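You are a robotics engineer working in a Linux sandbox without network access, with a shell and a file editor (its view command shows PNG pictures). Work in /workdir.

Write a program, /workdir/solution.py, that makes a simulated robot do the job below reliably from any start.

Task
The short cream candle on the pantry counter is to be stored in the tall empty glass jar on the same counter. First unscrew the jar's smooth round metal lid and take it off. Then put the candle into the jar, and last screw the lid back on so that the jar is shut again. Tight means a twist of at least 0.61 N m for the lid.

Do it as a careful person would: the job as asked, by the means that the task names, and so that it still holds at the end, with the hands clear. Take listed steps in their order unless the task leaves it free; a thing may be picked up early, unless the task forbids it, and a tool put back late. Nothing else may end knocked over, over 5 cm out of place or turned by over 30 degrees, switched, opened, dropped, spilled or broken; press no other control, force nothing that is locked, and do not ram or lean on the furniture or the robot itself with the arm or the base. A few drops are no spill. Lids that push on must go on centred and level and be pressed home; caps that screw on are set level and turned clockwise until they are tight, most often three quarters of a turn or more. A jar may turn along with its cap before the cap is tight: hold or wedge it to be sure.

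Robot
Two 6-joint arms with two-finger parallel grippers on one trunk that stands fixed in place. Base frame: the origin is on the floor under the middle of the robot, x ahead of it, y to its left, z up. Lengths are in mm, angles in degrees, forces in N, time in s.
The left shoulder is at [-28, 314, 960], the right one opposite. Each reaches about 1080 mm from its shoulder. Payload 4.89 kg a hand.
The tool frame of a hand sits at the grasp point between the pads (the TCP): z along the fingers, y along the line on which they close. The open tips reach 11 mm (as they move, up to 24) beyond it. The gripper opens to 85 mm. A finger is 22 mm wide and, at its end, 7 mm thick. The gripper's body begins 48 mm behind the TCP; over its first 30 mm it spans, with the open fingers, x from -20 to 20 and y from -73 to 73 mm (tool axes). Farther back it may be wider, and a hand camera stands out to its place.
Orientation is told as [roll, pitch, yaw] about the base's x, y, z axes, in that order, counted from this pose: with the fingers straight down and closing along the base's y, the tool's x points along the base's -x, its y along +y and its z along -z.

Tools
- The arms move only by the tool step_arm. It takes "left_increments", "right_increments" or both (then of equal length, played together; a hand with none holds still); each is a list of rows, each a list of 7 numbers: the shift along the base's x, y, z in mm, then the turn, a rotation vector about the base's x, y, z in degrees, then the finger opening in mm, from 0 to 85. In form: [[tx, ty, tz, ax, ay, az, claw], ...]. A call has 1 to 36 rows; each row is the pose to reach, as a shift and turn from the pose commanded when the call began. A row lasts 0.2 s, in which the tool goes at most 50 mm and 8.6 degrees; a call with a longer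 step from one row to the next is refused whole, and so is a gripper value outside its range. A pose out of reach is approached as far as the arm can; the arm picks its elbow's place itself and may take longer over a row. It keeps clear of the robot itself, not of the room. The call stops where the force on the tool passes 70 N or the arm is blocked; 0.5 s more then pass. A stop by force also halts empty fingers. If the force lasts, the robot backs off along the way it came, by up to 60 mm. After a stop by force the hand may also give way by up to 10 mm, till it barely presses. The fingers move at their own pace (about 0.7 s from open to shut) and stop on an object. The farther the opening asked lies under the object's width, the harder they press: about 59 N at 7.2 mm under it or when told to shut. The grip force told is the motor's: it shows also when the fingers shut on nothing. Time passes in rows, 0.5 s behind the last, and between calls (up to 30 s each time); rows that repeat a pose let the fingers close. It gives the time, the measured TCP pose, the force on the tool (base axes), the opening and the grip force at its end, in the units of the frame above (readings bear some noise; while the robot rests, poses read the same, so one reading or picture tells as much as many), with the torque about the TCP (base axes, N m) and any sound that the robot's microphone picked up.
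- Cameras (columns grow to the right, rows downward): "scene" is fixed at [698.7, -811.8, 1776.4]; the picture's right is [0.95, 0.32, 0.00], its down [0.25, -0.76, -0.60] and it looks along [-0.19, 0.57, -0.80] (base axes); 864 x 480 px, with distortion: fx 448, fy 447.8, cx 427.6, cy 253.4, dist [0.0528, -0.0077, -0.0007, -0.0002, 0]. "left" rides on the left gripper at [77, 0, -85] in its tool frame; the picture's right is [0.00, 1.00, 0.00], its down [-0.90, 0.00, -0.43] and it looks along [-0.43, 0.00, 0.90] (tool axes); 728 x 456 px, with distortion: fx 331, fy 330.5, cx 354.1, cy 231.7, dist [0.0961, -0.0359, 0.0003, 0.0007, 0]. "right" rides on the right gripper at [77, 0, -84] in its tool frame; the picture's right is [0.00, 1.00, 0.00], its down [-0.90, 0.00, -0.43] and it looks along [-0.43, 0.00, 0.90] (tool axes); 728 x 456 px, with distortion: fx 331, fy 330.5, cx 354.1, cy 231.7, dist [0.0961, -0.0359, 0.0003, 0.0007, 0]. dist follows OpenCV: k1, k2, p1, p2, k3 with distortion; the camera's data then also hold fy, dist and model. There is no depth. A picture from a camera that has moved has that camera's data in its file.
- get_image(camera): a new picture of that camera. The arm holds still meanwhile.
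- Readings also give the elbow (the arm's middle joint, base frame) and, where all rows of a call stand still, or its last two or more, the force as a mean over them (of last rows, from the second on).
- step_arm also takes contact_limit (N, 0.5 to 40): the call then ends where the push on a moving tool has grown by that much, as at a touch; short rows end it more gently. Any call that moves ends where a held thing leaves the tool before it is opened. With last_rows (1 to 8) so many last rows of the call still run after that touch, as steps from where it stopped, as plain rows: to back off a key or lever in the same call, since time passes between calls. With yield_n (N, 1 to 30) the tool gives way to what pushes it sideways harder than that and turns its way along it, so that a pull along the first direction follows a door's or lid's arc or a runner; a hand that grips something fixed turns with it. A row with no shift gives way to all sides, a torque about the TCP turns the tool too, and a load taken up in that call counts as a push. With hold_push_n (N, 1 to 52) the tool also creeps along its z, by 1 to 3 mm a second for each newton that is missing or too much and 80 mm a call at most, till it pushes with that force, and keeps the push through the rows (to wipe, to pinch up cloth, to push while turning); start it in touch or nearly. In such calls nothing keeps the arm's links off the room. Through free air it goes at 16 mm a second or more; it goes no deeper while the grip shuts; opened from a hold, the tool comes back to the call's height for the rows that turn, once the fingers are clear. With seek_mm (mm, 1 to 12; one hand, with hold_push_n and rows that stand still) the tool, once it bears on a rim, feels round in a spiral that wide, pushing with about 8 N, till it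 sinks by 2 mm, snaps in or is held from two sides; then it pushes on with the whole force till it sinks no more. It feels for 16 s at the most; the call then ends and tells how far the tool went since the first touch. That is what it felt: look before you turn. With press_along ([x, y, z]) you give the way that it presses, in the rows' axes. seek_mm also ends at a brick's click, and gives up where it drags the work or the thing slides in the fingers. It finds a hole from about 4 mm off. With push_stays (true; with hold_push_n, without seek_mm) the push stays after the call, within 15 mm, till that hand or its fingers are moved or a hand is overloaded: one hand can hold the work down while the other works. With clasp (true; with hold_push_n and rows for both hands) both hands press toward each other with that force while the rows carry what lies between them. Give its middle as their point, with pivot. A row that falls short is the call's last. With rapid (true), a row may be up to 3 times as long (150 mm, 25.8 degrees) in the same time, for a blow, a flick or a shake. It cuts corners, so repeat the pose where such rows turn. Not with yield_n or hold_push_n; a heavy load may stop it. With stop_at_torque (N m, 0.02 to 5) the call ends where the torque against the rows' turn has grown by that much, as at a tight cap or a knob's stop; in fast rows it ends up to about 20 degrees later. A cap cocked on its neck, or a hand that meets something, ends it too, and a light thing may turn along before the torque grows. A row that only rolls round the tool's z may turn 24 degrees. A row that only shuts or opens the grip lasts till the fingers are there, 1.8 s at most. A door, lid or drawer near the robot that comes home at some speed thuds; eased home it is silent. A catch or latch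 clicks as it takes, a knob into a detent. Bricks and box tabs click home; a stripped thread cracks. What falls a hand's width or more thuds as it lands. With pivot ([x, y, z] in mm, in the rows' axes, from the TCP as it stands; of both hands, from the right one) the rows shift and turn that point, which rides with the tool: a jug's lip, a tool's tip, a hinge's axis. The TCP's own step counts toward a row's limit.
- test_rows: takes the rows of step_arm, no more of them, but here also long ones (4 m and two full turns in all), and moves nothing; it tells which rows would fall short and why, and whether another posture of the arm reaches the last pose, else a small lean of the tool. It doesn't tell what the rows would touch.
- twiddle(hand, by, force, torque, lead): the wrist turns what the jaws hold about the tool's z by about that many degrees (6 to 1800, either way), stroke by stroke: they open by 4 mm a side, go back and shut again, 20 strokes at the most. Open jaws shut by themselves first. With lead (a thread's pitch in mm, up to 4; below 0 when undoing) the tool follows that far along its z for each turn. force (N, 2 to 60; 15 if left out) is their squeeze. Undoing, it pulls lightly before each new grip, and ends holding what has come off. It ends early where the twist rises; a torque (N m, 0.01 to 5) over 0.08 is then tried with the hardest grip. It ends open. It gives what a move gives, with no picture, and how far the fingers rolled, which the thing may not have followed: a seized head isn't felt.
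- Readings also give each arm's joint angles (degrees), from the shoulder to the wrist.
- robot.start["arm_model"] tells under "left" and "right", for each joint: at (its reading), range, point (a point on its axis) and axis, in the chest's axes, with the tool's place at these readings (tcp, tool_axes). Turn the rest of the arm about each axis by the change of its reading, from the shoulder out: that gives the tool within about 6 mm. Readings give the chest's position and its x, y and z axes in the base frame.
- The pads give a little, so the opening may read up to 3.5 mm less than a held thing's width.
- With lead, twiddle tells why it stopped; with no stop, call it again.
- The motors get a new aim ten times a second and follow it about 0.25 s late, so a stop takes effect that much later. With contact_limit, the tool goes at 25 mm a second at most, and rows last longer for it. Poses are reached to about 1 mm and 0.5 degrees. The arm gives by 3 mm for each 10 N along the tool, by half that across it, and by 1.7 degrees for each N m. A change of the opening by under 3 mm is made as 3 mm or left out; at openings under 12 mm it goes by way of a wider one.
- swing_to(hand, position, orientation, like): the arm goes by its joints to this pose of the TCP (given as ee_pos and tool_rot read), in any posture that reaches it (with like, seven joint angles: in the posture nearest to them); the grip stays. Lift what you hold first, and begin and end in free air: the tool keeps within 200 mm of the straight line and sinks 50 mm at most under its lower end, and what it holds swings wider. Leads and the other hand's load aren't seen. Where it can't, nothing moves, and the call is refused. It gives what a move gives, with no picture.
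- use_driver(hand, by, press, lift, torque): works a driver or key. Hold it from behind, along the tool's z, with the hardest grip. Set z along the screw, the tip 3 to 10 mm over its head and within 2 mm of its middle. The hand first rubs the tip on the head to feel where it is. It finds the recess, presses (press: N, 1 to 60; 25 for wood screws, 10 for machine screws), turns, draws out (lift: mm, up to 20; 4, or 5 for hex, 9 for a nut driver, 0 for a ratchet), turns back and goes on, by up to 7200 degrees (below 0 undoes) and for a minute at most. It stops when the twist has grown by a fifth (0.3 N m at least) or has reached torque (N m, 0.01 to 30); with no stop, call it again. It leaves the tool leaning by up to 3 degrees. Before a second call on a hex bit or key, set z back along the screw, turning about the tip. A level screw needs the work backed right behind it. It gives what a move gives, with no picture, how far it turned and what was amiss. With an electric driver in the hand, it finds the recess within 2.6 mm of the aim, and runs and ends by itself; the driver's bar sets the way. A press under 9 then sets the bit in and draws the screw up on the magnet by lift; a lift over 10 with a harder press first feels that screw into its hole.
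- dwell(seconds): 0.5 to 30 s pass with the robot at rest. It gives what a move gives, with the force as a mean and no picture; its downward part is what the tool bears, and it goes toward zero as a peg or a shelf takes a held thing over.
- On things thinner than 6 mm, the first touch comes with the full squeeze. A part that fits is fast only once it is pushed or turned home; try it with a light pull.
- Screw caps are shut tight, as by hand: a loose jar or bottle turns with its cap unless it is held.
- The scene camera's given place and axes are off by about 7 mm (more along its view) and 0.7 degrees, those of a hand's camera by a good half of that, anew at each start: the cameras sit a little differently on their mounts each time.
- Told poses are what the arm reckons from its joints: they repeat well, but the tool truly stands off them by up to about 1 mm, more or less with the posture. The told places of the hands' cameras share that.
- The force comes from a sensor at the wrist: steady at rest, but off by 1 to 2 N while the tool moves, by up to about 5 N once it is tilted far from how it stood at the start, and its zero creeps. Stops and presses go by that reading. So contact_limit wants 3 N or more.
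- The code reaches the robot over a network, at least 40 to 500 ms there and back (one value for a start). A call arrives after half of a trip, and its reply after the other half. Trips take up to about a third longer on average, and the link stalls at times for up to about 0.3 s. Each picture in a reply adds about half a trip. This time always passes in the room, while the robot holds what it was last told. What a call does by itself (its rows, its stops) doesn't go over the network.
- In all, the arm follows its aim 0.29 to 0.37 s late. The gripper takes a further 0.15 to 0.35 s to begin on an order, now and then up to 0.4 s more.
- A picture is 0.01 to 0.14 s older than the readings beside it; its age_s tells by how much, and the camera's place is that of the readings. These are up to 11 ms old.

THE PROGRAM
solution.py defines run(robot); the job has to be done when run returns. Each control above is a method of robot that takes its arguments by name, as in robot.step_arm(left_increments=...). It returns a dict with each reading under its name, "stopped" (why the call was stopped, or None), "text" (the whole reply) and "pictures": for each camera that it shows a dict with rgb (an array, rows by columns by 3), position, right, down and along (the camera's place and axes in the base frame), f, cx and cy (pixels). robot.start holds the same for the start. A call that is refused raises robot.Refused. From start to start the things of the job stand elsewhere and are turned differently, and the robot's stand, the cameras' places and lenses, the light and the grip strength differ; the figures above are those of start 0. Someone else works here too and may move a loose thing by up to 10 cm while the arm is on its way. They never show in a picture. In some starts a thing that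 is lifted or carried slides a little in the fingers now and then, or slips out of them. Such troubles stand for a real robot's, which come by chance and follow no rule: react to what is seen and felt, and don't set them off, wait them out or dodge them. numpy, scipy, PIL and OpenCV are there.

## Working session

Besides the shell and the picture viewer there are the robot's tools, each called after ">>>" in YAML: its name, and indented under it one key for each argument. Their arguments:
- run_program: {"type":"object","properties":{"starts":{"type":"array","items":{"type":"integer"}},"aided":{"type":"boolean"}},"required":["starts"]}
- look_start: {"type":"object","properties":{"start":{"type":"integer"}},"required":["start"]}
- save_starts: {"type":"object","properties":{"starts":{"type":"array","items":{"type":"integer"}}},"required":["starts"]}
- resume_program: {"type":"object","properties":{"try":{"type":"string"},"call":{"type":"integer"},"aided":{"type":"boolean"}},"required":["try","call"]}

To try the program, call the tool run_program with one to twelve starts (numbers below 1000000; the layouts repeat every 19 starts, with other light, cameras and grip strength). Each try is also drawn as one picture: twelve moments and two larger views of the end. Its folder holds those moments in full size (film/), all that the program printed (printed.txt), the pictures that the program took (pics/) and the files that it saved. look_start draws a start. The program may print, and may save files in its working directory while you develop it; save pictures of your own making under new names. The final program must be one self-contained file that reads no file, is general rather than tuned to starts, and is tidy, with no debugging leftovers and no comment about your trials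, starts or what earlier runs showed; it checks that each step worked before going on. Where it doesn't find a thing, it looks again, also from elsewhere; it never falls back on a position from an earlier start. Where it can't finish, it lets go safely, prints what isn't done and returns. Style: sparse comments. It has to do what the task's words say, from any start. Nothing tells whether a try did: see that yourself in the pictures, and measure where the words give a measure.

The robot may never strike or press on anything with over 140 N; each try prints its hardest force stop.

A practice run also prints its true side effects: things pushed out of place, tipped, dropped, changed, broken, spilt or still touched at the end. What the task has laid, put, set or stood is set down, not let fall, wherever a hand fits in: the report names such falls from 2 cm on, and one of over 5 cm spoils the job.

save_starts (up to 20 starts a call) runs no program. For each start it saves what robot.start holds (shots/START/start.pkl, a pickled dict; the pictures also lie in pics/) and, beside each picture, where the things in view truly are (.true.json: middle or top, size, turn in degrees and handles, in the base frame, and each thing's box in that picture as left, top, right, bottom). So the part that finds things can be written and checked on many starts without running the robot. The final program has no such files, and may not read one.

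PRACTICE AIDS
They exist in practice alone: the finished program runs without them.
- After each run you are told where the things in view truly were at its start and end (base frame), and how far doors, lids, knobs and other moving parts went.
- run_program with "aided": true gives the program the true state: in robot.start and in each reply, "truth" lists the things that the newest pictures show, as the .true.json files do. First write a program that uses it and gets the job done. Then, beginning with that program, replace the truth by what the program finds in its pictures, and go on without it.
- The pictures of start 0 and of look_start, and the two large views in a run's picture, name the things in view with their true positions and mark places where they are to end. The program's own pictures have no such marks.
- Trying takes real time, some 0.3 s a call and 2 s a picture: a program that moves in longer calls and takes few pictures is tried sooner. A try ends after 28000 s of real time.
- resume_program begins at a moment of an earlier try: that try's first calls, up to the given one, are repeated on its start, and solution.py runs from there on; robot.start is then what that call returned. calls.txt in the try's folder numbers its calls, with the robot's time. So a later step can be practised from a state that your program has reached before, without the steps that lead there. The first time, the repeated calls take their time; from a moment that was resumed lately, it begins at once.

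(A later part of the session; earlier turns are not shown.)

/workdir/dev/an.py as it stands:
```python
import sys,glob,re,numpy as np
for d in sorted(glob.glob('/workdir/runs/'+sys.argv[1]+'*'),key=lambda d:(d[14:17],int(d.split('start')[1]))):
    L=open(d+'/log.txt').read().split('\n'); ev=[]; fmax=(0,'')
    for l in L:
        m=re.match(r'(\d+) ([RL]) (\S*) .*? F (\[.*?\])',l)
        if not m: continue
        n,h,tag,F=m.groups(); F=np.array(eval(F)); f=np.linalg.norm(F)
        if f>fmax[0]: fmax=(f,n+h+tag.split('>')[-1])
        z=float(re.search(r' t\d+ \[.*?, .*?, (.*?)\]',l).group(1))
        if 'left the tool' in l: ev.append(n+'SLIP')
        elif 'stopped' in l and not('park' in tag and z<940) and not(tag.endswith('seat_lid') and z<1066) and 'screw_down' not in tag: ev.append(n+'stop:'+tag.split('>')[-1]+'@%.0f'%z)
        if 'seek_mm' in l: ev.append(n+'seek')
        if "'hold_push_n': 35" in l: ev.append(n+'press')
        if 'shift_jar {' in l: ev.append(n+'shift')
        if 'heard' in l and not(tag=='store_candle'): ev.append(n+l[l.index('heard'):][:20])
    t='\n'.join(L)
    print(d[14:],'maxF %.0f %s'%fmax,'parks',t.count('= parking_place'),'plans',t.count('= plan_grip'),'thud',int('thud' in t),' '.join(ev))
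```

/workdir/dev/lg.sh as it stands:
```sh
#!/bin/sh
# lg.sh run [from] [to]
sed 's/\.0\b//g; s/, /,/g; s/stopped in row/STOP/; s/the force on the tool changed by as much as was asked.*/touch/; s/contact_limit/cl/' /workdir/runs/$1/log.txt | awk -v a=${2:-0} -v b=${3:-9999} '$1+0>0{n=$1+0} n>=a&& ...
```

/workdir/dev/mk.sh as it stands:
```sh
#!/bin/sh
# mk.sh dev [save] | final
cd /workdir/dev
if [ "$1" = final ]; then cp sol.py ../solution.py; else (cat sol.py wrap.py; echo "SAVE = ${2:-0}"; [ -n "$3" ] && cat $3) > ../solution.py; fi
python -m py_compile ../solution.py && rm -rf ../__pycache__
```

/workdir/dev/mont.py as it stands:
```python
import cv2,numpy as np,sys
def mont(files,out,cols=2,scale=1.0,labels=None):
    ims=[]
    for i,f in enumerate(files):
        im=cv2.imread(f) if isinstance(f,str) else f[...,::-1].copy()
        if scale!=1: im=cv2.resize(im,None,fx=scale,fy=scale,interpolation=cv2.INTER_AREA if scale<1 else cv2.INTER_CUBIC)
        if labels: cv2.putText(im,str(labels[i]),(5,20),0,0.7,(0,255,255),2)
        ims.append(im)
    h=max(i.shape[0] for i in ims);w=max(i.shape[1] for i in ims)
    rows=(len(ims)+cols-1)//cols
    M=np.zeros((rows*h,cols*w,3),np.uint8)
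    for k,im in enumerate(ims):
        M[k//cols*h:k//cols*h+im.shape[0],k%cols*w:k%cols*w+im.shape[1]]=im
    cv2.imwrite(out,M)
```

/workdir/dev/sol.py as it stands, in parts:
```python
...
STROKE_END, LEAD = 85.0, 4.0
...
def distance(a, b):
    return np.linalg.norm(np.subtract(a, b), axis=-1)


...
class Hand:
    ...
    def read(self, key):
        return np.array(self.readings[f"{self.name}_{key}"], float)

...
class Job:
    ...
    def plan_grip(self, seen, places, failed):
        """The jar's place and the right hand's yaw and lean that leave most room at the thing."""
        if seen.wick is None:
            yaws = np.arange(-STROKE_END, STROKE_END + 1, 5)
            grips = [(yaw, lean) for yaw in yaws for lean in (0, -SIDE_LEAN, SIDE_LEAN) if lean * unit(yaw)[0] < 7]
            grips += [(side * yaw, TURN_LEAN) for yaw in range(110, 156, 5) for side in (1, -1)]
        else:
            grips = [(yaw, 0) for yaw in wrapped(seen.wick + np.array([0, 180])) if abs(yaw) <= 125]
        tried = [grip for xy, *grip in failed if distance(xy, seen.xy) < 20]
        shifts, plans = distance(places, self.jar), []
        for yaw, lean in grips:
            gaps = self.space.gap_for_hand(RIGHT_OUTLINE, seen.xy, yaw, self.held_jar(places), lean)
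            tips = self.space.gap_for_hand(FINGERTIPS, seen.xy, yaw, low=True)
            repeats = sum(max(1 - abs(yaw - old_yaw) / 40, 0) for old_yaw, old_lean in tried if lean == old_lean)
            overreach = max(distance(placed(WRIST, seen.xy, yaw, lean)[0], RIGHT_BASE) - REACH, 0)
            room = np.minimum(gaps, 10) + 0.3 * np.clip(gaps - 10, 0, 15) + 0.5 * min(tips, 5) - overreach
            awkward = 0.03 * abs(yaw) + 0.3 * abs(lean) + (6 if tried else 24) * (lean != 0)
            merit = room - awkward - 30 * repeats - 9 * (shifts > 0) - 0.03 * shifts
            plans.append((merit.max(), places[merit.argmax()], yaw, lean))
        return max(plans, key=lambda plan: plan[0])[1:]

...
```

```bash
cd /workdir/dev; python an.py 039; for s in 0 7 18 13 11 17; do echo == $s; ./lg.sh 039_start$s 50 110 150 | grep "plan_grip\|parking\|touch\|PIC.*sightings"; done
```

```text
039_start0 maxF 3 21Ltry_holding_jar parks 2 plans 3 thud 1 
039_start7 maxF 9 170Lshift_jar parks 2 plans 4 thud 1 60shift 170shift
039_start11 maxF 5 124Rscrew_down parks 1 plans 3 thud 1 
039_start13 maxF 6 130Rscrew_down parks 2 plans 3 thud 1 69SLIP
039_start17 maxF 11 59Lshift_jar parks 2 plans 3 thud 1 58shift 129stop:seat_lid@1068 130seek 160shift
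039_start18 maxF 5 3Ltake_stations parks 2 plans 3 thud 1 122stop:seat_lid@1068 123seek
== 0
56 PIC 13 take>sightings j[660,-181,962]/99/0 l[744,-290,882]/-6/0 c[632,-586,901]/121/0
     = plan_grip ([660,-181],-130,45)
     = parking_place ([685,-370],-135)
74 R take>park {'cl': 4} t173 [684.7,-370.5,926.8] [-0.1,45,-135.3] F [0,0.3,2.6] Mz 0 w 38 56.7 STOP 11 (right hand): touch
81 PIC 16 take>sightings j[660,-181,962]/100/0 l[744,-290,882]/-6/0 c[692,-364,901]/113/0
     = plan_grip ([660,-181],0,0)
106 PIC 20 take>sightings j[659,-181,962]/100/0 l[744,-290,882]/-6/0 c[660,-181,905]/119/0
     = plan_grip ([660,-181],0,0)
== 7
50 R open_jar>park {'cl': 4} t101 [790.4,-359.4,893.7] [-0.1,0,44.7] F [-0.1,0.1,0.9] Mz 0.02 w 66 54.2 STOP 13 (right hand): touch
58 PIC 13 take>sightings j[696,-251,962]/-153/0 l[791,-360,882]/146/0 c[810,-265,901]/-175/0
     = plan_grip ([695,-191],-130,45)
     = parking_place ([700,-360],-135)
80 R take>park {'cl': 4} t165 [700.1,-359.1,926.1] [-0.1,44.9,-135.3] F [0.5,0.3,-0.6] Mz 0.06 w 37.6 57.4 STOP 11 (right hand): touch
87 PIC 16 take>sightings j[696,-191,962]/-153/0 l[791,-360,882]/146/0 c[705,-354,901]/179/0
     = plan_grip ([695,-190],0,0)
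99 PIC 19 take>sightings j[696,-191,962]/-153/0 l[791,-360,882]/146/0 c[646,-366,901]/-177/0
     = plan_grip ([695,-190],0,0)
== 18
55 PIC 13 take>sightings j[647,20,962]/-119/0 l[681,-200,882]/134/0 c[751,-392,901]/175/0
     = plan_grip ([647,19],110,45)
     = parking_place ([681,-330],-135)
75 R take>park {'cl': 4} t164 [680.8,-329.8,925.9] [-0.1,45,-135.2] F [-0.3,0.1,0.4] Mz -0.1 w 37.6 66.6 STOP 12 (right hand): touch
82 PIC 16 take>sightings j[647,20,962]/-119/0 l[681,-200,882]/134/0 c[687,-324,901]/-71/0
     = plan_grip ([647,19],0,0)
107 PIC 20 take>sightings j[647,20,962]/-119/0 l[681,-200,882]/134/0 c[647,19,905]/-70/0
     = plan_grip ([647,19],0,0)
== 13
56 PIC 13 take>sightings j[659,93,962]/-61/0 l[695,-340,882]/-117/0 c[727,-245,901]/-81/0
     = plan_grip ([658,93],-110,45)
     = parking_place ([665,-220],-135)
76 PIC 17 take>sightings j[659,93,962]/-61/0 l[695,-340,882]/-117/0 c[716,-235,901]/-82/0
     = plan_grip ([658,93],10,0)
103 PIC 21 take>sightings j[658,93,962]/-61/0 l[695,-340,882]/-117/0 c[659,93,905]/-93/0
     = plan_grip ([658,93],0,0)
== 11
50 R open_jar>park {'cl': 4} t106 [839.8,-400.6,892.3] [-0.1,0.2,-0.1] F [-0.8,-0.3,0.5] Mz 0.03 w 65.9 65.5 STOP 13 (right hand): touch
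58 PIC 13 take>sightings j[755,-309,962]/-154/0 l[840,-400,882]/104/0 c[696,-461,901]/-89/0
     = plan_grip ([755,-308],-145,45)
70 PIC 16 take>sightings j[755,-309,962]/-154/0 l[840,-400,882]/104/0 c[703,-544,901]/-91/0
     = plan_grip ([755,-308],-40,0)
97 PIC 20 take>sightings j[755,-309,962]/-154/0 l[840,-400,882]/104/0 c[756,-310,905]/-88/0
     = plan_grip ([755,-308],15,0)
== 17
56 PIC 13 take>sightings j[689,-295,962]/173/0 l[688,-420,882]/67/0 c[759,-419,901]/49/0
     = plan_grip ([689,-174],110,45)
     = parking_place ([687,-310],-135)
79 R take>park {'cl': 4} t169 [686.5,-309.8,926.1] [-0.1,44.8,-135.3] F [1.2,-0.2,1.2] Mz 0.08 w 37.4 54.7 STOP 11 (right hand): touch
86 PIC 16 take>sightings j[692,-177,962]/164/0 l[688,-420,882]/67/0 c[694,-303,901]/163/0
     = plan_grip ([689,-175],-25,0)
```

```bash
cd /workdir/dev; ./lg.sh 039_start13 57 76 170; echo; ./lg.sh 039_start17 56 62 170; ./lg.sh 039_start17 155 164 170; ./lg.sh 039_start7 166 174 170
```

```text
57 R take>reach_for  t121 [725.4,-246.4,1084.7] [-0.1,0,-109.7] F [0,-0.1,0.1] Mz -0.02 w 84.9 0.1  
58 R take>reach_for  t124 [725.2,-246.5,1085.1] [-0.2,44.8,-109.8] F [-2.6,0,-0.6] Mz -0.33 w 84.9 0.1  
59 R take>reach_for {'cl': 8} t125 [721.6,-255.3,1085] [-0.2,44.8,-109.9] F [-2,0.4,-0.2] Mz -0.3 w 84.9 0  
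60 PIC 14 take>reach_for j[659,93,962]/-61/0 l[695,-340,882]/-117/0 c[727,-245,901]/-81/0
     = spot_candle [(0.77,[726,-246]),(0.19,[641,-108])]
     = see (0.77,[726,-246],False,None)
61 R take>reach_for  t128 [721.6,-255.2,1085.1] [-0.2,44.8,-109.9] F [-2.4,0.2,-0.2] Mz -0.33 w 56.1 0  
62 R take>reach_for {'cl': 8} t134 [723,-254.4,954.9] [-0.2,44.8,-109.9] F [-2.1,0.1,-0.5] Mz -0.28 w 56.1 0.1  
63 PIC 15 take>reach_for j[659,93,962]/-61/0 l[695,-340,882]/-117/0 c[727,-245,901]/-81/0
     = spot_candle [(0.6,[728,-242])]
     = see (0.6,[728,-242],False,None)
64 R take>reach_for {'cl': 8} t136 [725,-250.6,955.1] [-0.2,44.8,-109.9] F [-2.3,-0.1,-0.3] Mz -0.32 w 56.1 0.1  
65 PIC 16 take>reach_for j[659,93,962]/-61/0 l[695,-340,882]/-117/0 c[727,-245,901]/-81/0
     = spot_candle [(0.61,[727,-243])]
     = see (0.61,[727,-243],False,None)
66 R take>reach_for  t137 [723.9,-251.5,954.9] [0.3,45.1,-110] F [-2.7,-0.6,-0.9] Mz -0.33 w 56.1 0  
67 R take>reach_for {'cl': 5} t140 [724,-251.4,925.7] [0.3,45.1,-110] F [-2.4,-0.3,0] Mz -0.31 w 56.1 0.2  
68 R take>reach_for  t142 [723.9,-251.4,925.8] [0.3,45.1,-110] F [-2.5,-0.4,-0.1] Mz -0.31 w 37.5 59.2  
     = parking_place ([665,-220],-135)
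69 R park>rise  t144 [724,-251.8,1072.8] [-0.3,45.2,-110.1] F [-2.3,-0.6,-1] Mz -0.3 w 0.9 1.7 STOP 6 (right hand): the held thing left the tool; the commanded pose is no
70 R store_candle>take  t147 [723.7,-251.6,1073.1] [-0.4,45.3,-110.1] F [-2.5,-0.1,-0.9] Mz -0.34 w 85.2 0  
71 R sightings>rise  t148 [723.6,-251.7,1084.5] [0.1,44.9,-110.3] F [-2.3,-0.3,-1.1] Mz -0.31 w 85.2 0.1  
72 R take>sightings  t151 [723.9,-251.8,1085] [-0.1,0.3,-110.4] F [-0.4,0.2,0.1] Mz -0.01 w 85.2 0  
73 R take>sightings  t152 [724,-251.8,1139.2] [-0.2,-0.4,-110.4] F [-0.3,0.1,0.1] Mz 0 w 85.2 0.1  
74 R take>sightings  t156 [665.5,-220.5,1140.3] [0.3,0,0.2] F [0,-0.4,-0.3] Mz 0 w 85.2 0  
75 R take>sightings  t157 [665.3,-219.7,1084.7] [-0.2,-0.1,0.2] F [-0.3,0.2,0.9] Mz 0 w 85.2 0  
76 PIC 17 take>sightings j[659,93,962]/-61/0 l[695,-340,882]/-117/0 c[716,-235,901]/-82/0
     = spot_candle [(0.66,[715,-237]),(0.21,[619,-104])]
     = see (0.66,[715.4,-237],False,None)
     = plan_grip ([658,93],10,0)

56 PIC 13 take>sightings j[689,-295,962]/173/0 l[688,-420,882]/67/0 c[759,-419,901]/49/0
     = spot_candle [(0.7,[757,-419])]
     = see (0.7,[757,-419],False,None)
     = plan_grip ([689,-174],110,45)
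57 L take>shift_jar  t112 [689,-294.6,977] [-85.7,89.9,58.9] F [1.3,6.1,-1.4] Mz -0.84 w 81.1 54.6  
58 L take>shift_jar {'cl': 8} t118 [689.6,-175.3,978.9] [-143.9,89.8,0.6] F [1.4,3.4,4] Mz -0.77 w 80 54  
59 L take>shift_jar  t120 [689.3,-175.5,978.9] [-127.1,89.6,17.4] F [0.9,2.9,10.7] Mz -0.74 w 80 54.2  
60 R take>reach_for  t124 [744.4,-419,1085.1] [-0.1,0.2,110.1] F [0.1,0,0] Mz -0.01 w 85 0  
61 R take>reach_for  t126 [745,-419.2,1084.6] [0,44.7,110.2] F [-0.2,-0.2,0.1] Mz 0.05 w 85 0  
62 R take>reach_for {'cl': 8} t127 [753.5,-409.9,1085.2] [0,44.7,110.2] F [-0.5,-0.7,-0.4] Mz 0.08 w 85 0  
155 R let_go  t310 [691.4,-176.5,1080.1] [0,-0.1,-0.1] F [-0.2,0,-0.4] Mz 0 w 85 0.1  
156 R let_go  t311 [691.3,-176.3,1140.4] [-0.1,0.1,0] F [0.1,-0.2,0.1] Mz 0 w 85 0.1  
157 R let_go  t314 [540.3,-419.8,1200] [-0.1,0.1,-0.1] F [-0.1,0.2,0.1] Mz 0 w 85 0  
158 R let_go  t315 [540.2,-419.9,1200.1] [-0.1,0.1,0] F [-0.2,0.2,0.1] Mz -0.01 w 85 0.1  
159 L let_go>shift_jar  t316 [689,-174.9,981] [-160.4,89.5,-16.2] F [1.2,6.4,-2.2] Mz -0.85 w 80 53.4  
160 L let_go>shift_jar {'cl': 8} t321 [687.2,-293.6,982.6] [-159.7,89.5,-15.6] F [1.1,6.6,-2.4] Mz -0.88 w 80 53.3  
161 L let_go>shift_jar  t323 [687.4,-293.7,979.3] [-159.4,89.5,-15.2] F [1.5,6.1,-1.7] Mz -0.83 w 80 53.7  
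162 L let_go>release_jar  t325 [687.4,-293.7,979.2] [-159,89.5,-14.8] F [0.8,5.9,1.7] Mz -0.75 w 85 0.1  
163 L let_go>release_jar  t328 [630.8,-253.7,979.8] [-159.8,89.5,-15.7] F [1.1,5.6,1.4] Mz -0.76 w 85 0  
164 L let_go>release_jar  t329 [509.3,-168.8,979.6] [-158.2,89.6,-14.1] F [1.4,6.1,1] Mz -0.82 w 85 0.1  
166 R let_go  t323 [696.3,-191.2,1140.4] [-0.1,-0.1,0.3] F [0.1,0.3,-0.6] Mz 0.01 w 85.2 0.1  
167 R let_go  t326 [540.1,-420,1200] [-0.1,0.1,-0.2] F [0,0.4,-0.1] Mz -0.01 w 85.2 0.1  
168 R let_go  t327 [540.3,-419.8,1199.9] [-0.1,0.2,-0.2] F [0.2,0.6,0.1] Mz 0 w 85.2 0  
169 L let_go>shift_jar  t328 [694.5,-190.5,976.9] [-40.3,89.9,104.1] F [-0.9,6,-6] Mz -0.74 w 81.2 55.2  
170 L let_go>shift_jar {'cl': 8} t331 [694,-249,978.8] [-46.6,89.9,97.8] F [-0.8,6.3,-6.3] Mz -0.76 w 81.2 54.2  
171 L let_go>shift_jar  t333 [694.5,-249.2,975.8] [-10,89.8,134.3] F [-0.7,6.6,-1.3] Mz -0.76 w 81.2 54.4  
172 L let_go>release_jar  t335 [694.5,-249.2,975.8] [-17.6,89.8,126.7] F [-1.1,6.1,-2.3] Mz -0.71 w 85.2 0.1  
173 L let_go>release_jar  t338 [636.6,-208.6,975] [-16.3,89.8,128] F [-0.8,5.8,-2.3] Mz -0.71 w 85.2 0.1  
174 L let_go>release_jar  t340 [515.2,-124,975] [-13.8,89.8,130.6] F [0,5.9,-2.5] Mz -0.78 w 85.2 0  
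```

```bash
cd /workdir/dev; python - <<'E'
s=open('sol.py').read()
def rep(a,b):
    global s
    assert s.count(a)==1,a
    s=s.replace(a,b)
rep('''        if seen.wick is None:
            yaws = np.arange(-STROKE_END''','''        tried = [grip for xy, *grip in failed if distance(xy, seen.xy) < 20]
        if seen.wick is None:
            yaws = np.arange(-STROKE_END''')
rep('''for yaw in range(110, 156, 5) for side in (1, -1)]
''','''for yaw in range(110, 156, 5) for side in (1, -1) if tried]
''')
rep('''if abs(yaw) <= 125]
        tried = [grip for xy, *grip in failed if distance(xy, seen.xy) < 20]
''','''if abs(yaw) <= 125]
''')
open('sol.py','w').write(s)
E
cp sol.py sol_v7.py; ./mk.sh final; awk 'length>120' sol.py; python -m pyflakes sol.py 2>/dev/null; diff sol_v6.py sol.py; cmp sol.py ../solution.py && echo same
```

```text
18c18,19
< WORK_AREA, PARKING_END = (560, 940, -860, 260), -700
---
> WORK_AREA, PARKING_END = (560, 980, -860, 260), -700
> RIGHT_BASE, REACH = (60.0, -420.0), 840.0
33c34
< FINGERS = RIGHT_OUTLINE[2:4]
---
> WRIST, FINGERS = RIGHT_OUTLINE[1:2], RIGHT_OUTLINE[2:4]
41,43c42,46
< Thing = namedtuple("Thing", "name radius tops grips turned_lean turned_rest")
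< CANDLE = Thing("candle", CANDLE_RADIUS, (CANDLE_TOP, COUNTER + 38), (CANDLE_TOP + 4, COUNTER + 27), 45.0, COUNTER + 24)
< LID = Thing("lid", LID_RADIUS, (COUNTER + LID_HEIGHT,) * 2, (COUNTER + 19.5,) * 2, 75.0, COUNTER + 47)
---
> Thing = namedtuple("Thing", "name radius tops grips leaning_grip turned_lean turned_rest")
> CANDLE = Thing("candle", CANDLE_RADIUS, tops=(CANDLE_TOP, COUNTER + 38), grips=(CANDLE_TOP + 4, COUNTER + 27),
>                leaning_grip=CANDLE_TOP - 1, turned_lean=45.0, turned_rest=COUNTER + 24)
> LID = Thing("lid", LID_RADIUS, tops=(COUNTER + LID_HEIGHT,) * 2, grips=(COUNTER + 19.5,) * 2,
>             leaning_grip=COUNTER + 22.5, turned_lean=75.0, turned_rest=COUNTER + 47)
162c165,168
<     wick = level - cv2.erode(cv2.GaussianBlur(grey, (0, 0), 0.7), np.uint8(band(0, 4) > 0))
---
>     dot = np.uint8(band(0, 4) > 0)
>     specks = cv2.morphologyEx(cv2.GaussianBlur(grey, (0, 0), 0.7), cv2.MORPH_BLACKHAT, dot)
>     rough = np.sqrt(np.maximum(cv2.filter2D(specks * specks, -1, wax), 0)) + 0.3 * spread
>     wick = np.clip((cv2.dilate(specks, dot) - 2 * rough) / (4 * rough + 0.08), 0, 1)
165c171
<     return peaks(ring * np.clip((wick - 2 * spread) / (4 * spread + 0.08), 0, 1) * pale * whole, cells, 0.15, 3)
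---
>     return peaks(ring * wick * pale * whole, cells, 0.15, 3)
400c406
<     def go_to(self, position, angles=None, **options):
---
>     def go_to(self, position, angles=None, slack=6, **options):
402c408
<         if stopped or distance(self.position, position) > 6:
---
>         if stopped or distance(self.position, position) > slack:
460a467,471
>     def rise(self):
>         """Takes the right hand straight up to LOW, or as far as it reaches."""
>         if self.right.position[2] < LOW - 10:
>             self.right.go_down(z=LOW, pace=30, slack=90)
> 
464,465c475,478
<         if hand.position[2] < LOW - 10:
<             hand.go_down(z=LOW, pace=30)
---
>         self.rise()
>         out, back = self.lane_point(hand.position[:2]), self.lane_point(xy)
>         if distance(hand.position[:2], xy) > 30 and distance(hand.position[:2], out) > 1:
>             hand.go_down(out, LOW, pace=30)
469,471d481
<             out, back = self.lane_point(hand.position[:2]), self.lane_point(xy)
<             if distance(out, hand.position[:2]) > 1:
<                 hand.go_down(out, LOW, pace=30)
695c705,706
<         hand, lean, rest, blocked = self.right, self.right.lean, thing.grips[fallen], []
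---
>         hand, lean, blocked = self.right, self.right.lean, []
>         rest = thing.leaning_grip if lean else thing.grips[fallen]
763a775
>         tried = [grip for xy, *grip in failed if distance(xy, seen.xy) < 20]
766a779
>             grips += [(side * yaw, TURN_LEAN) for yaw in range(110, 156, 5) for side in (1, -1) if tried]
769d781
<         tried = [grip for xy, *grip in failed if distance(xy, seen.xy) < 20]
774,776c786,790
<             repeats = sum(abs(yaw - old_yaw) < 35 and lean == old_lean for old_yaw, old_lean in tried)
<             merit = (np.minimum(gaps, 10) + 0.3 * np.clip(gaps - 10, 0, 15) + 0.5 * min(tips, 5) - 0.03 * abs(yaw)
<                      - (12 if tried else 28) * (lean != 0) - 30 * repeats - 9 * (shifts > 0) - 0.03 * shifts)
---
>             repeats = sum(max(1 - abs(yaw - old_yaw) / 40, 0) for old_yaw, old_lean in tried if lean == old_lean)
>             overreach = max(distance(placed(WRIST, seen.xy, yaw, lean)[0], RIGHT_BASE) - REACH, 0)
>             room = np.minimum(gaps, 10) + 0.3 * np.clip(gaps - 10, 0, 15) + 0.5 * min(tips, 5) - overreach
>             awkward = 0.03 * abs(yaw) + 0.3 * abs(lean) + (6 if tried else 24) * (lean != 0)
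>             merit = room - awkward - 30 * repeats - 9 * (shifts > 0) - 0.03 * shifts
786c800
<         aside = 0.2 * lean * unit(yaw)
---
>         aside, opening = 0.2 * lean * unit(yaw), 2 * thing.radius + 18
787a802,803
>             if z < LOW and hand.claw != opening:
>                 hand.set_claw(opening)
801c817
<                 if hand.feel_height(thing.grips[seen.fallen] + 0.15 * abs(lean), force=5, pace=3):
---
>                 if hand.feel_height(thing.leaning_grip if lean else thing.grips[seen.fallen], force=5, pace=3):
805c821
<                 hand.set_claw(OPEN)
---
>                 hand.set_claw(opening)
814c830
<                          if sum(distance(seen.xy, xy) < 25 for xy, *_ in failed) < 5), None)
---
>                          if sum(distance(seen.xy, xy) < 25 for xy, *_ in failed) < 7), None)
816c832
<                 raise Trouble(f"the {thing.name} wasn't found")
---
>                 break
822a839
>                 self.rise()
830d846
<                 hand.set_claw(OPEN)
833c849,850
<         raise Trouble(f"the {thing.name} couldn't be picked up")
---
>             hand.set_claw(OPEN)
>         raise Trouble(f"the {thing.name} " + ("couldn't be picked up" if failed else "wasn't found"))
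842c859
<         if mouth is not None and distance(mouth, self.jar) > 2.5:
---
>         if mouth is not None and distance(mouth, self.jar) > 4:
same
```

>>> run_program:
  starts: [88,89,90,91,92,94,95,96,97,98,99,100]

```text
start 88: the program ran to its end; ended at 272 s after 128 calls; force stops 0; side effects: none; picture: runs/040_start88/film.png
truly, at the start (base frame, mm): empty jar middle [699.0, 24.0, 962.0], turned 82.0 degrees; candle middle [638.0, -357.0, 901.0], turned -145.0 degrees; lid middle [699.0, 24.0, 1045.0], turned 82.0 degrees
truly, at the end (base frame, mm): empty jar middle [700.0, 23.0, 962.0], turned 81.0 degrees; candle middle [700.0, 15.0, 905.0], turned -157.0 degrees; lid middle [700.0, 23.0, 1046.0], turned 159.0 degrees; microwave stop button middle [776.0, 63.0, 949.0], slid to -0.0 (shut 0.0, open 3.0); microwave timer dial middle [769.0, 44.0, 1012.0], turned to 0.0 degrees (shut 0.0, open 180.0); microwave start button middle [776.0, 26.0, 949.0], slid to -0.0 (shut 0.0, open 3.0); microwave door middle [788.0, 255.0, 987.0], turned to 0.0 degrees (shut 0.0, open 95.0); baking cupboard latch middle [595.0, -68.0, 733.0], turned to -0.0 degrees (shut 0.0, open 90.0); bread roll middle [760.0, -595.0, 902.0]; microwave middle [937.0, 213.0, 989.0], turned -90.0 degrees; slotted wooden block middle [837.0, -140.0, 975.0], turned -94.0 degrees; toaster browning dial middle [747.0, 514.0, 913.0], turned to 100.0 degrees (shut 0.0, open 250.0)
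truly, parts that move: microwave door turns from 0 (shut) to 95 (open) degrees: 0 at the start, 0 to 0 on the way, 0 at the end; microwave timer dial turns from 0 (shut) to 180 (open) degrees: 0 at the start, 0 to 0 on the way, 0 at the end; microwave stop button slides from 0 (shut) to 3 (open) mm: -0 at the start, -0 to -0 on the way, -0 at the end; microwave start button slides from 0 (shut) to 3 (open) mm: -0 at the start, -0 to -0 on the way, -0 at the end; baking cupboard latch turns from 0 (shut) to 90 (open) degrees: -0 at the start, -0 to -0 on the way, -0 at the end; toaster browning dial turns from 0 (shut) to 250 (open) degrees: 100 at the start, 100 to 100 on the way, 100 at the end
The lid was turned by 266 degrees to a twist of 1.00 N m.
The candle is in the jar and the lid is tight.

start 89: the program ran to its end; ended at 343 s after 162 calls; force stops 0; side effects: none; picture: runs/040_start89/film.png
truly, at the start (base frame, mm): empty jar middle [658.0, 93.0, 962.0], turned -62.0 degrees; candle middle [727.0, -245.0, 901.0], turned -81.0 degrees; lid middle [658.0, 93.0, 1045.0], turned -62.0 degrees
truly, at the end (base frame, mm): empty jar middle [659.0, 93.0, 962.0], turned -61.0 degrees; candle middle [659.0, 93.0, 905.0], turned -94.0 degrees; lid middle [659.0, 93.0, 1046.0], turned 30.0 degrees; microwave stop button middle [777.0, 113.0, 949.0], slid to -0.0 (shut 0.0, open 3.0); microwave timer dial middle [769.0, 94.0, 1012.0], turned to 0.0 degrees (shut 0.0, open 180.0); microwave door middle [788.0, 305.0, 987.0], turned to 0.0 degrees (shut 0.0, open 95.0); microwave start button middle [777.0, 76.0, 949.0], slid to -0.0 (shut 0.0, open 3.0); baking cupboard latch middle [595.0, -18.0, 733.0], turned to -0.0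 degrees (shut 0.0, open 90.0); bread roll middle [760.0, -545.0, 902.0]; roll pan middle [760.0, -600.0, 885.0], turned -90.0 degrees; bread roll middle [760.0, -655.0, 902.0]; toaster browning dial middle [747.0, 564.0, 913.0], turned to 100.0 degrees (shut 0.0, open 250.0)
truly, parts that move: microwave door turns from 0 (shut) to 95 (open) degrees: 0 at the start, 0 to 0 on the way, 0 at the end; microwave timer dial turns from 0 (shut) to 180 (open) degrees: 0 at the start, 0 to 0 on the way, 0 at the end; microwave stop button slides from 0 (shut) to 3 (open) mm: -0 at the start, -0 to -0 on the way, -0 at the end; microwave start button slides from 0 (shut) to 3 (open) mm: -0 at the start, -0 to -0 on the way, -0 at the end; baking cupboard latch turns from 0 (shut) to 90 (open) degrees: -0 at the start, -0 to -0 on the way, -0 at the end; toaster browning dial turns from 0 (shut) to 250 (open) degrees: 100 at the start, 100 to 100 on the way, 100 at the end
The lid sits badly in the fingers and is gripped anew.
The lid was turned by 264 degrees to a twist of 0.98 N m.
The candle is in the jar and the lid is tight.

start 90: the program ran to its end; ended at 299 s after 131 calls; force stops 0; side effects: none; picture: runs/040_start90/film.png
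truly, at the start (base frame, mm): empty jar middle [659.0, -141.0, 962.0], turned -102.0 degrees; candle middle [757.0, -231.0, 901.0], turned -101.0 degrees; lid middle [659.0, -141.0, 1045.0], turned -102.0 degrees
truly, at the end (base frame, mm): empty jar middle [660.0, -141.0, 962.0], turned -103.0 degrees; candle middle [663.0, -146.0, 905.0], turned -109.0 degrees; lid middle [660.0, -141.0, 1046.0], turned -23.0 degrees; baking cupboard latch middle [595.0, -18.0, 733.0], turned to -0.0 degrees (shut 0.0, open 90.0); microwave timer dial middle [769.0, 94.0, 1012.0], turned to 0.0 degrees (shut 0.0, open 180.0); microwave start button middle [776.0, 76.0, 949.0], slid to -0.0 (shut 0.0, open 3.0); microwave stop button middle [776.0, 113.0, 949.0], slid to -0.0 (shut 0.0, open 3.0); slotted wooden block middle [837.0, -90.0, 975.0], turned -94.0 degrees; bread roll middle [760.0, -545.0, 902.0]; roll pan middle [760.0, -600.0, 885.0], turned -90.0 degrees; bread roll middle [760.0, -655.0, 902.0]; microwave door middle [788.0, 305.0, 987.0], turned to 0.0 degrees (shut 0.0, open 95.0)
truly, parts that move: microwave door turns from 0 (shut) to 95 (open) degrees: 0 at the start, 0 to 0 on the way, 0 at the end; microwave timer dial turns from 0 (shut) to 180 (open) degrees: 0 at the start, 0 to 0 on the way, 0 at the end; microwave stop button slides from 0 (shut) to 3 (open) mm: -0 at the start, -0 to -0 on the way, -0 at the end; microwave start button slides from 0 (shut) to 3 (open) mm: -0 at the start, -0 to -0 on the way, -0 at the end; baking cupboard latch turns from 0 (shut) to 90 (open) degrees: -0 at the start, -0 to -0 on the way, -0 at the end
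The lid was turned by 264 degrees to a twist of 0.95 N m.
The candle is in the jar and the lid is tight.

start 91: the program ran to its end; ended at 284 s after 131 calls; force stops 0; side effects: none; picture: runs/040_start91/film.png
truly, at the start (base frame, mm): empty jar middle [682.0, -240.0, 962.0], turned 152.0 degrees; candle middle [650.0, -487.0, 901.0], turned -40.0 degrees
truly, at the end (base frame, mm): empty jar middle [681.0, -240.0, 962.0], turned 153.0 degrees; candle middle [683.0, -247.0, 905.0], turned -39.0 degrees; lid middle [681.0, -240.0, 1046.0], turned -151.0 degrees; baking cupboard latch middle [595.0, -18.0, 733.0], turned to -0.0 degrees (shut 0.0, open 90.0); microwave start button middle [777.0, 76.0, 949.0], slid to -0.0 (shut 0.0, open 3.0); microwave timer dial middle [769.0, 94.0, 1012.0], turned to 0.0 degrees (shut 0.0, open 180.0); slotted wooden block middle [837.0, -90.0, 975.0], turned -94.0 degrees; microwave stop button middle [777.0, 113.0, 949.0], slid to -0.0 (shut 0.0, open 3.0); bread roll middle [760.0, -545.0, 902.0]; roll pan middle [760.0, -600.0, 885.0], turned -90.0 degrees; bread roll middle [760.0, -655.0, 902.0]
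truly, parts that move: microwave door turns from 0 (shut) to 95 (open) degrees: 0 at the start, 0 to 0 on the way, 0 at the end; microwave timer dial turns from 0 (shut) to 180 (open) degrees: 0 at the start, 0 to 0 on the way, 0 at the end; microwave stop button slides from 0 (shut) to 3 (open) mm: -0 at the start, -0 to -0 on the way, -0 at the end; microwave start button slides from 0 (shut) to 3 (open) mm: -0 at the start, -0 to -0 on the way, -0 at the end; baking cupboard latch turns from 0 (shut) to 90 (open) degrees: -0 at the start, -0 to -0 on the way, -0 at the end
The lid was turned by 263 degrees to a twist of 0.93 N m.
The candle is in the jar and the lid is tight.

start 92: the program ran to its end; ended at 286 s after 143 calls; force stops 0; side effects: none; picture: runs/040_start92/film.png
truly, at the start (base frame, mm): empty jar middle [662.0, -71.0, 962.0], turned -92.0 degrees; candle middle [708.0, -473.0, 901.0], turned 140.0 degrees; lid middle [662.0, -71.0, 1045.0], turned -92.0 degrees
truly, at the end (base frame, mm): empty jar middle [662.0, -71.0, 962.0], turned -92.0 degrees; candle middle [667.0, -72.0, 905.0], turned 138.0 degrees; lid middle [662.0, -71.0, 1046.0], turned -18.0 degrees; microwave timer dial middle [769.0, 44.0, 1012.0], turned to 0.0 degrees (shut 0.0, open 180.0); baking cupboard latch middle [595.0, -68.0, 733.0], turned to -0.0 degrees (shut 0.0, open 90.0); microwave stop button middle [776.0, 63.0, 949.0], slid to -0.0 (shut 0.0, open 3.0); microwave start button middle [776.0, 26.0, 949.0], slid to -0.0 (shut 0.0, open 3.0); microwave door middle [788.0, 255.0, 987.0], turned to 0.0 degrees (shut 0.0, open 95.0); bread roll middle [760.0, -595.0, 902.0]; slotted wooden block middle [837.0, -140.0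, 975.0], turned -94.0 degrees
truly, parts that move: microwave door turns from 0 (shut) to 95 (open) degrees: 0 at the start, 0 to 0 on the way, 0 at the end; microwave timer dial turns from 0 (shut) to 180 (open) degrees: 0 at the start, 0 to 0 on the way, 0 at the end; microwave stop button slides from 0 (shut) to 3 (open) mm: -0 at the start, -0 to -0 on the way, -0 at the end; microwave start button slides from 0 (shut) to 3 (open) mm: -0 at the start, -0 to -0 on the way, -0 at the end; baking cupboard latch turns from 0 (shut) to 90 (open) degrees: -0 at the start, -0 to -0 on the way, -0 at the end
The lid was turned by 263 degrees to a twist of 0.93 N m.
The candle is in the jar and the lid is tight.

start 94: the program ran to its end; ended at 249 s after 127 calls; force stops 0; side effects: none; picture: runs/040_start94/film.png
truly, at the start (base frame, mm): empty jar middle [646.0, 19.0, 962.0], turned -120.0 degrees; candle middle [751.0, -392.0, 901.0], turned 175.0 degrees; lid middle [646.0, 19.0, 1045.0], turned -120.0 degrees
truly, at the end (base frame, mm): empty jar middle [646.0, 19.0, 962.0], turned -120.0 degrees; candle middle [637.0, 9.0, 905.0], turned 175.0 degrees; lid middle [646.0, 19.0, 1046.0], turned -41.0 degrees; microwave timer dial middle [769.0, 94.0, 1012.0], turned to 0.0 degrees (shut 0.0, open 180.0); microwave stop button middle [776.0, 113.0, 949.0], slid to -0.0 (shut 0.0, open 3.0); microwave start button middle [776.0, 76.0, 949.0], slid to -0.0 (shut 0.0, open 3.0); baking cupboard latch middle [595.0, -18.0, 733.0], turned to -0.0 degrees (shut 0.0, open 90.0); microwave door middle [788.0, 305.0, 987.0], turned to 0.0 degrees (shut 0.0, open 95.0); bread roll middle [760.0, -545.0, 902.0]; roll pan middle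 [760.0, -600.0, 885.0], turned -90.0 degrees; bread roll middle [760.0, -655.0, 902.0]; slotted wooden block middle [837.0, -90.0, 975.0], turned -94.0 degrees
truly, parts that move: microwave door turns from 0 (shut) to 95 (open) degrees: 0 at the start, 0 to 0 on the way, 0 at the end; microwave timer dial turns from 0 (shut) to 180 (open) degrees: 0 at the start, 0 to 0 on the way, 0 at the end; microwave stop button slides from 0 (shut) to 3 (open) mm: -0 at the start, -0 to -0 on the way, -0 at the end; microwave start button slides from 0 (shut) to 3 (open) mm: -0 at the start, -0 to -0 on the way, -0 at the end; baking cupboard latch turns from 0 (shut) to 90 (open) degrees: -0 at the start, -0 to -0 on the way, -0 at the end
The lid was turned by 262 degrees to a twist of 0.93 N m.
The candle is in the jar and the lid is tight.

start 95: the program ran to its end; ended at 276 s after 128 calls; force stops 0; side effects: none; picture: runs/040_start95/film.png
truly, at the start (base frame, mm): empty jar middle [659.0, -181.0, 962.0], turned 99.0 degrees; candle middle [632.0, -586.0, 901.0], turned 121.0 degrees; lid middle [659.0, -181.0, 1045.0], turned 99.0 degrees
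truly, at the end (base frame, mm): empty jar middle [660.0, -181.0, 962.0], turned 99.0 degrees; candle middle [662.0, -181.0, 905.0], turned 120.0 degrees; lid middle [660.0, -181.0, 1046.0], turned 178.0 degrees; baking cupboard latch middle [595.0, -18.0, 733.0], turned to -0.0 degrees (shut 0.0, open 90.0); microwave start button middle [777.0, 76.0, 949.0], slid to -0.0 (shut 0.0, open 3.0); microwave timer dial middle [769.0, 94.0, 1012.0], turned to 0.0 degrees (shut 0.0, open 180.0); microwave stop button middle [777.0, 113.0, 949.0], slid to -0.0 (shut 0.0, open 3.0); slotted wooden block middle [837.0, -90.0, 975.0], turned -94.0 degrees; bread roll middle [760.0, -545.0, 902.0]; roll pan middle [760.0, -600.0, 885.0], turned -90.0 degrees; bread roll middle [760.0, -655.0, 902.0]
truly, parts that move: microwave door turns from 0 (shut) to 95 (open) degrees: 0 at the start, 0 to 0 on the way, 0 at the end; microwave timer dial turns from 0 (shut) to 180 (open) degrees: 0 at the start, 0 to 0 on the way, 0 at the end; microwave stop button slides from 0 (shut) to 3 (open) mm: -0 at the start, -0 to -0 on the way, -0 at the end; microwave start button slides from 0 (shut) to 3 (open) mm: -0 at the start, -0 to -0 on the way, -0 at the end; baking cupboard latch turns from 0 (shut) to 90 (open) degrees: -0 at the start, -0 to -0 on the way, -0 at the end
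The lid was turned by 263 degrees to a twist of 0.99 N m.
The candle is in the jar and the lid is tight.

start 96: the program ran to its end; ended at 254 s after 129 calls; force stops 0; side effects: none; picture: runs/040_start96/film.png
truly, at the start (base frame, mm): empty jar middle [700.0, -172.0, 962.0], turned 168.0 degrees; candle middle [843.0, -287.0, 901.0], turned 154.0 degrees; lid middle [700.0, -172.0, 1045.0], turned 168.0 degrees
truly, at the end (base frame, mm): empty jar middle [702.0, -171.0, 962.0], turned 168.0 degrees; candle middle [696.0, -182.0, 905.0], turned -148.0 degrees; lid middle [702.0, -171.0, 1046.0], turned -111.0 degrees; baking cupboard latch middle [645.0, -18.0, 733.0], turned to -0.0 degrees (shut 0.0, open 90.0); microwave start button middle [826.0, 76.0, 949.0], slid to -0.0 (shut 0.0, open 3.0); microwave timer dial middle [819.0, 94.0, 1012.0], turned to 0.0 degrees (shut 0.0, open 180.0); microwave stop button middle [826.0, 113.0, 949.0], slid to -0.0 (shut 0.0, open 3.0); slotted wooden block middle [887.0, -90.0, 975.0], turned -94.0 degrees; bread roll middle [810.0, -545.0, 902.0]
truly, parts that move: microwave timer dial turns from 0 (shut) to 180 (open) degrees: 0 at the start, 0 to 0 on the way, 0 at the end; microwave stop button slides from 0 (shut) to 3 (open) mm: -0 at the start, -0 to -0 on the way, -0 at the end; microwave door turns from 0 (shut) to 95 (open) degrees: 0 at the start, 0 to 0 on the way, 0 at the end; microwave start button slides from 0 (shut) to 3 (open) mm: -0 at the start, -0 to -0 on the way, -0 at the end; baking cupboard latch turns from 0 (shut) to 90 (open) degrees: -0 at the start, -0 to -0 on the way, -0 at the end
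The lid was turned by 263 degrees to a twist of 0.96 N m.
The candle is in the jar and the lid is tight.

start 97: the program ran to its end; ended at 264 s after 128 calls; force stops 0; side effects: none; picture: runs/040_start97/film.png
truly, at the start (base frame, mm): empty jar middle [653.0, -256.0, 962.0], turned -88.0 degrees; candle middle [651.0, -404.0, 901.0], turned -113.0 degrees; lid middle [653.0, -256.0, 1045.0], turned -88.0 degrees
truly, at the end (base frame, mm): empty jar middle [654.0, -256.0, 962.0], turned -88.0 degrees; candle middle [653.0, -256.0, 905.0], turned -121.0 degrees; lid middle [654.0, -256.0, 1046.0], turned -10.0 degrees; baking cupboard latch middle [595.0, -18.0, 733.0], turned to -0.0 degrees (shut 0.0, open 90.0); microwave start button middle [777.0, 76.0, 949.0], slid to -0.0 (shut 0.0, open 3.0); microwave timer dial middle [769.0, 94.0, 1012.0], turned to 0.0 degrees (shut 0.0, open 180.0); slotted wooden block middle [837.0, -90.0, 975.0], turned -94.0 degrees; microwave stop button middle [777.0, 113.0, 949.0], slid to -0.0 (shut 0.0, open 3.0); bread roll middle [760.0, -545.0, 902.0]; roll pan middle [760.0, -600.0, 885.0], turned -90.0 degrees; bread roll middle [760.0, -655.0, 902.0]
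truly, parts that move: microwave door turns from 0 (shut) to 95 (open) degrees: 0 at the start, 0 to 0 on the way, 0 at the end; microwave timer dial turns from 0 (shut) to 180 (open) degrees: 0 at the start, 0 to 0 on the way, 0 at the end; microwave stop button slides from 0 (shut) to 3 (open) mm: -0 at the start, -0 to -0 on the way, -0 at the end; microwave start button slides from 0 (shut) to 3 (open) mm: -0 at the start, -0 to -0 on the way, -0 at the end; baking cupboard latch turns from 0 (shut) to 90 (open) degrees: -0 at the start, -0 to -0 on the way, -0 at the end
The lid was turned by 264 degrees to a twist of 0.97 N m.
The candle is in the jar and the lid is tight.

start 98: the program ran to its end; ended at 294 s after 143 calls; force stops 0; side effects: none; picture: runs/040_start98/film.png
truly, at the start (base frame, mm): empty jar middle [695.0, -237.0, 962.0], turned -21.0 degrees; candle middle [629.0, -412.0, 901.0], turned -107.0 degrees
truly, at the end (base frame, mm): empty jar middle [696.0, -237.0, 962.0], turned -21.0 degrees; candle middle [697.0, -237.0, 905.0], turned -107.0 degrees; lid middle [696.0, -237.0, 1046.0], turned 45.0 degrees; baking cupboard latch middle [595.0, -18.0, 733.0], turned to -0.0 degrees (shut 0.0, open 90.0); microwave start button middle [777.0, 76.0, 949.0], slid to -0.0 (shut 0.0, open 3.0); microwave timer dial middle [769.0, 94.0, 1012.0], turned to 0.0 degrees (shut 0.0, open 180.0); slotted wooden block middle [837.0, -90.0, 975.0], turned -94.0 degrees; microwave stop button middle [777.0, 113.0, 949.0], slid to -0.0 (shut 0.0, open 3.0); bread roll middle [760.0, -545.0, 902.0]; roll pan middle [760.0, -600.0, 885.0], turned -90.0 degrees; bread roll middle [760.0, -655.0, 902.0]
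truly, parts that move: microwave door turns from 0 (shut) to 95 (open) degrees: 0 at the start, 0 to 0 on the way, 0 at the end; microwave timer dial turns from 0 (shut) to 180 (open) degrees: 0 at the start, 0 to 0 on the way, 0 at the end; microwave stop button slides from 0 (shut) to 3 (open) mm: -0 at the start, -0 to -0 on the way, -0 at the end; microwave start button slides from 0 (shut) to 3 (open) mm: -0 at the start, -0 to -0 on the way, -0 at the end; baking cupboard latch turns from 0 (shut) to 90 (open) degrees: -0 at the start, -0 to -0 on the way, -0 at the end
The lid was turned by 263 degrees to a twist of 0.92 N m.
The candle is in the jar and the lid is tight.

start 99: the program ran to its end; ended at 255 s after 129 calls; force stops 0; side effects: none; picture: runs/040_start99/film.png
truly, at the start (base frame, mm): empty jar middle [657.0, 7.0, 962.0], turned -114.0 degrees; candle middle [679.0, -225.0, 901.0], turned 92.0 degrees; lid middle [657.0, 7.0, 1045.0], turned -114.0 degrees; microwave timer dial middle [769.0, 94.0, 1012.0], turned to 0.0 degrees (shut 0.0, open 180.0); microwave stop button middle [777.0, 113.0, 949.0], slid to -0.0 (shut 0.0, open 3.0); microwave start button middle [777.0, 76.0, 949.0], slid to -0.0 (shut 0.0, open 3.0)
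truly, at the end (base frame, mm): empty jar middle [657.0, 7.0, 962.0], turned -113.0 degrees; candle middle [658.0, 8.0, 905.0], turned 89.0 degrees; lid middle [657.0, 7.0, 1046.0], turned -33.0 degrees; microwave timer dial middle [769.0, 94.0, 1012.0], turned to 0.0 degrees (shut 0.0, open 180.0); microwave stop button middle [777.0, 113.0, 949.0], slid to -0.0 (shut 0.0, open 3.0); microwave start button middle [777.0, 76.0, 949.0], slid to -0.0 (shut 0.0, open 3.0); baking cupboard latch middle [595.0, -18.0, 733.0], turned to -0.0 degrees (shut 0.0, open 90.0); microwave door middle [788.0, 305.0, 987.0], turned to 0.0 degrees (shut 0.0, open 95.0); bread roll middle [760.0, -545.0, 902.0]; roll pan middle [760.0, -600.0, 885.0], turned -90.0 degrees; slotted wooden block middle [837.0, -90.0, 975.0], turned -94.0 degrees; bread roll middle [760.0, -655.0, 902.0]
truly, parts that move: microwave timer dial turns from 0 (shut) to 180 (open) degrees: 0 at the start, 0 to 0 on the way, 0 at the end; microwave stop button slides from 0 (shut) to 3 (open) mm: -0 at the start, -0 to -0 on the way, -0 at the end; microwave start button slides from 0 (shut) to 3 (open) mm: -0 at the start, -0 to -0 on the way, -0 at the end; microwave door turns from 0 (shut) to 95 (open) degrees: 0 at the start, 0 to 0 on the way, 0 at the end; baking cupboard latch turns from 0 (shut) to 90 (open) degrees: -0 at the start, -0 to -0 on the way, -0 at the end
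The lid was turned by 264 degrees to a twist of 0.94 N m.
The candle is in the jar and the lid is tight.

start 100: the program ran to its end; ended at 271 s after 141 calls; force stops 0; side effects: none; picture: runs/040_start100/film.png
truly, at the start (base frame, mm): empty jar middle [673.0, -76.0, 962.0], turned 98.0 degrees; candle middle [654.0, -388.0, 901.0], turned 98.0 degrees; lid middle [673.0, -76.0, 1045.0], turned 98.0 degrees; microwave timer dial middle [769.0, 94.0, 1012.0], turned to 0.0 degrees (shut 0.0, open 180.0); bread roll middle [760.0, -545.0, 902.0]
truly, at the end (base frame, mm): empty jar middle [674.0, -76.0, 962.0], turned 99.0 degrees; candle middle [674.0, -77.0, 905.0], turned 96.0 degrees; lid middle [674.0, -76.0, 1046.0], turned 179.0 degrees; baking cupboard latch middle [595.0, -18.0, 733.0], turned to -0.0 degrees (shut 0.0, open 90.0); microwave timer dial middle [769.0, 94.0, 1012.0], turned to 0.0 degrees (shut 0.0, open 180.0); microwave start button middle [777.0, 76.0, 949.0], slid to -0.0 (shut 0.0, open 3.0); microwave stop button middle [777.0, 113.0, 949.0], slid to -0.0 (shut 0.0, open 3.0); slotted wooden block middle [837.0, -90.0, 975.0], turned -94.0 degrees; bread roll middle [760.0, -545.0, 902.0]; microwave door middle [788.0, 305.0, 987.0], turned to 0.0 degrees (shut 0.0, open 95.0); roll pan middle [760.0, -600.0, 885.0], turned -90.0 degrees; bread roll middle [760.0, -655.0, 902.0]
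truly, parts that move: microwave timer dial turns from 0 (shut) to 180 (open) degrees: 0 at the start, 0 to 0 on the way, 0 at the end; microwave door turns from 0 (shut) to 95 (open) degrees: 0 at the start, 0 to 0 on the way, 0 at the end; microwave stop button slides from 0 (shut) to 3 (open) mm: -0 at the start, -0 to -0 on the way, -0 at the end; microwave start button slides from 0 (shut) to 3 (open) mm: -0 at the start, -0 to -0 on the way, -0 at the end; baking cupboard latch turns from 0 (shut) to 90 (open) degrees: -0 at the start, -0 to -0 on the way, -0 at the end
The lid was turned by 263 degrees to a twist of 1.00 N m.
The candle is in the jar and the lid is tight.
```

```bash
cd /workdir/dev; ls ../runs/040_start88 ../runs/040_start88/film; python - <<'E'
import glob,cv2
from mont import mont
S=[88,89,90,91,92,94,95,96,97,98,99,100]
fs=[sorted(glob.glob(f'/workdir/runs/040_start{s}/film/*'))[-1] for s in S]
print(fs[0],cv2.imread(fs[0]).shape)
mont(fs,'/tmp/m.png',4,0.55,labels=S)
E
```

```text
../runs/040_start88:
calls.txt
film
film.png
pics
printed.txt
solution.py

../runs/040_start88/film:
00_0s.png
01_22s.png
02_40s.png
03_52s.png
04_74s.png
05_96s.png
06_120s.png
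07_141s.png
08_175s.png
09_195s.png
10_233s.png
11_272s.png
/workdir/runs/040_start88/film/11_272s.png (400, 640, 3)
```

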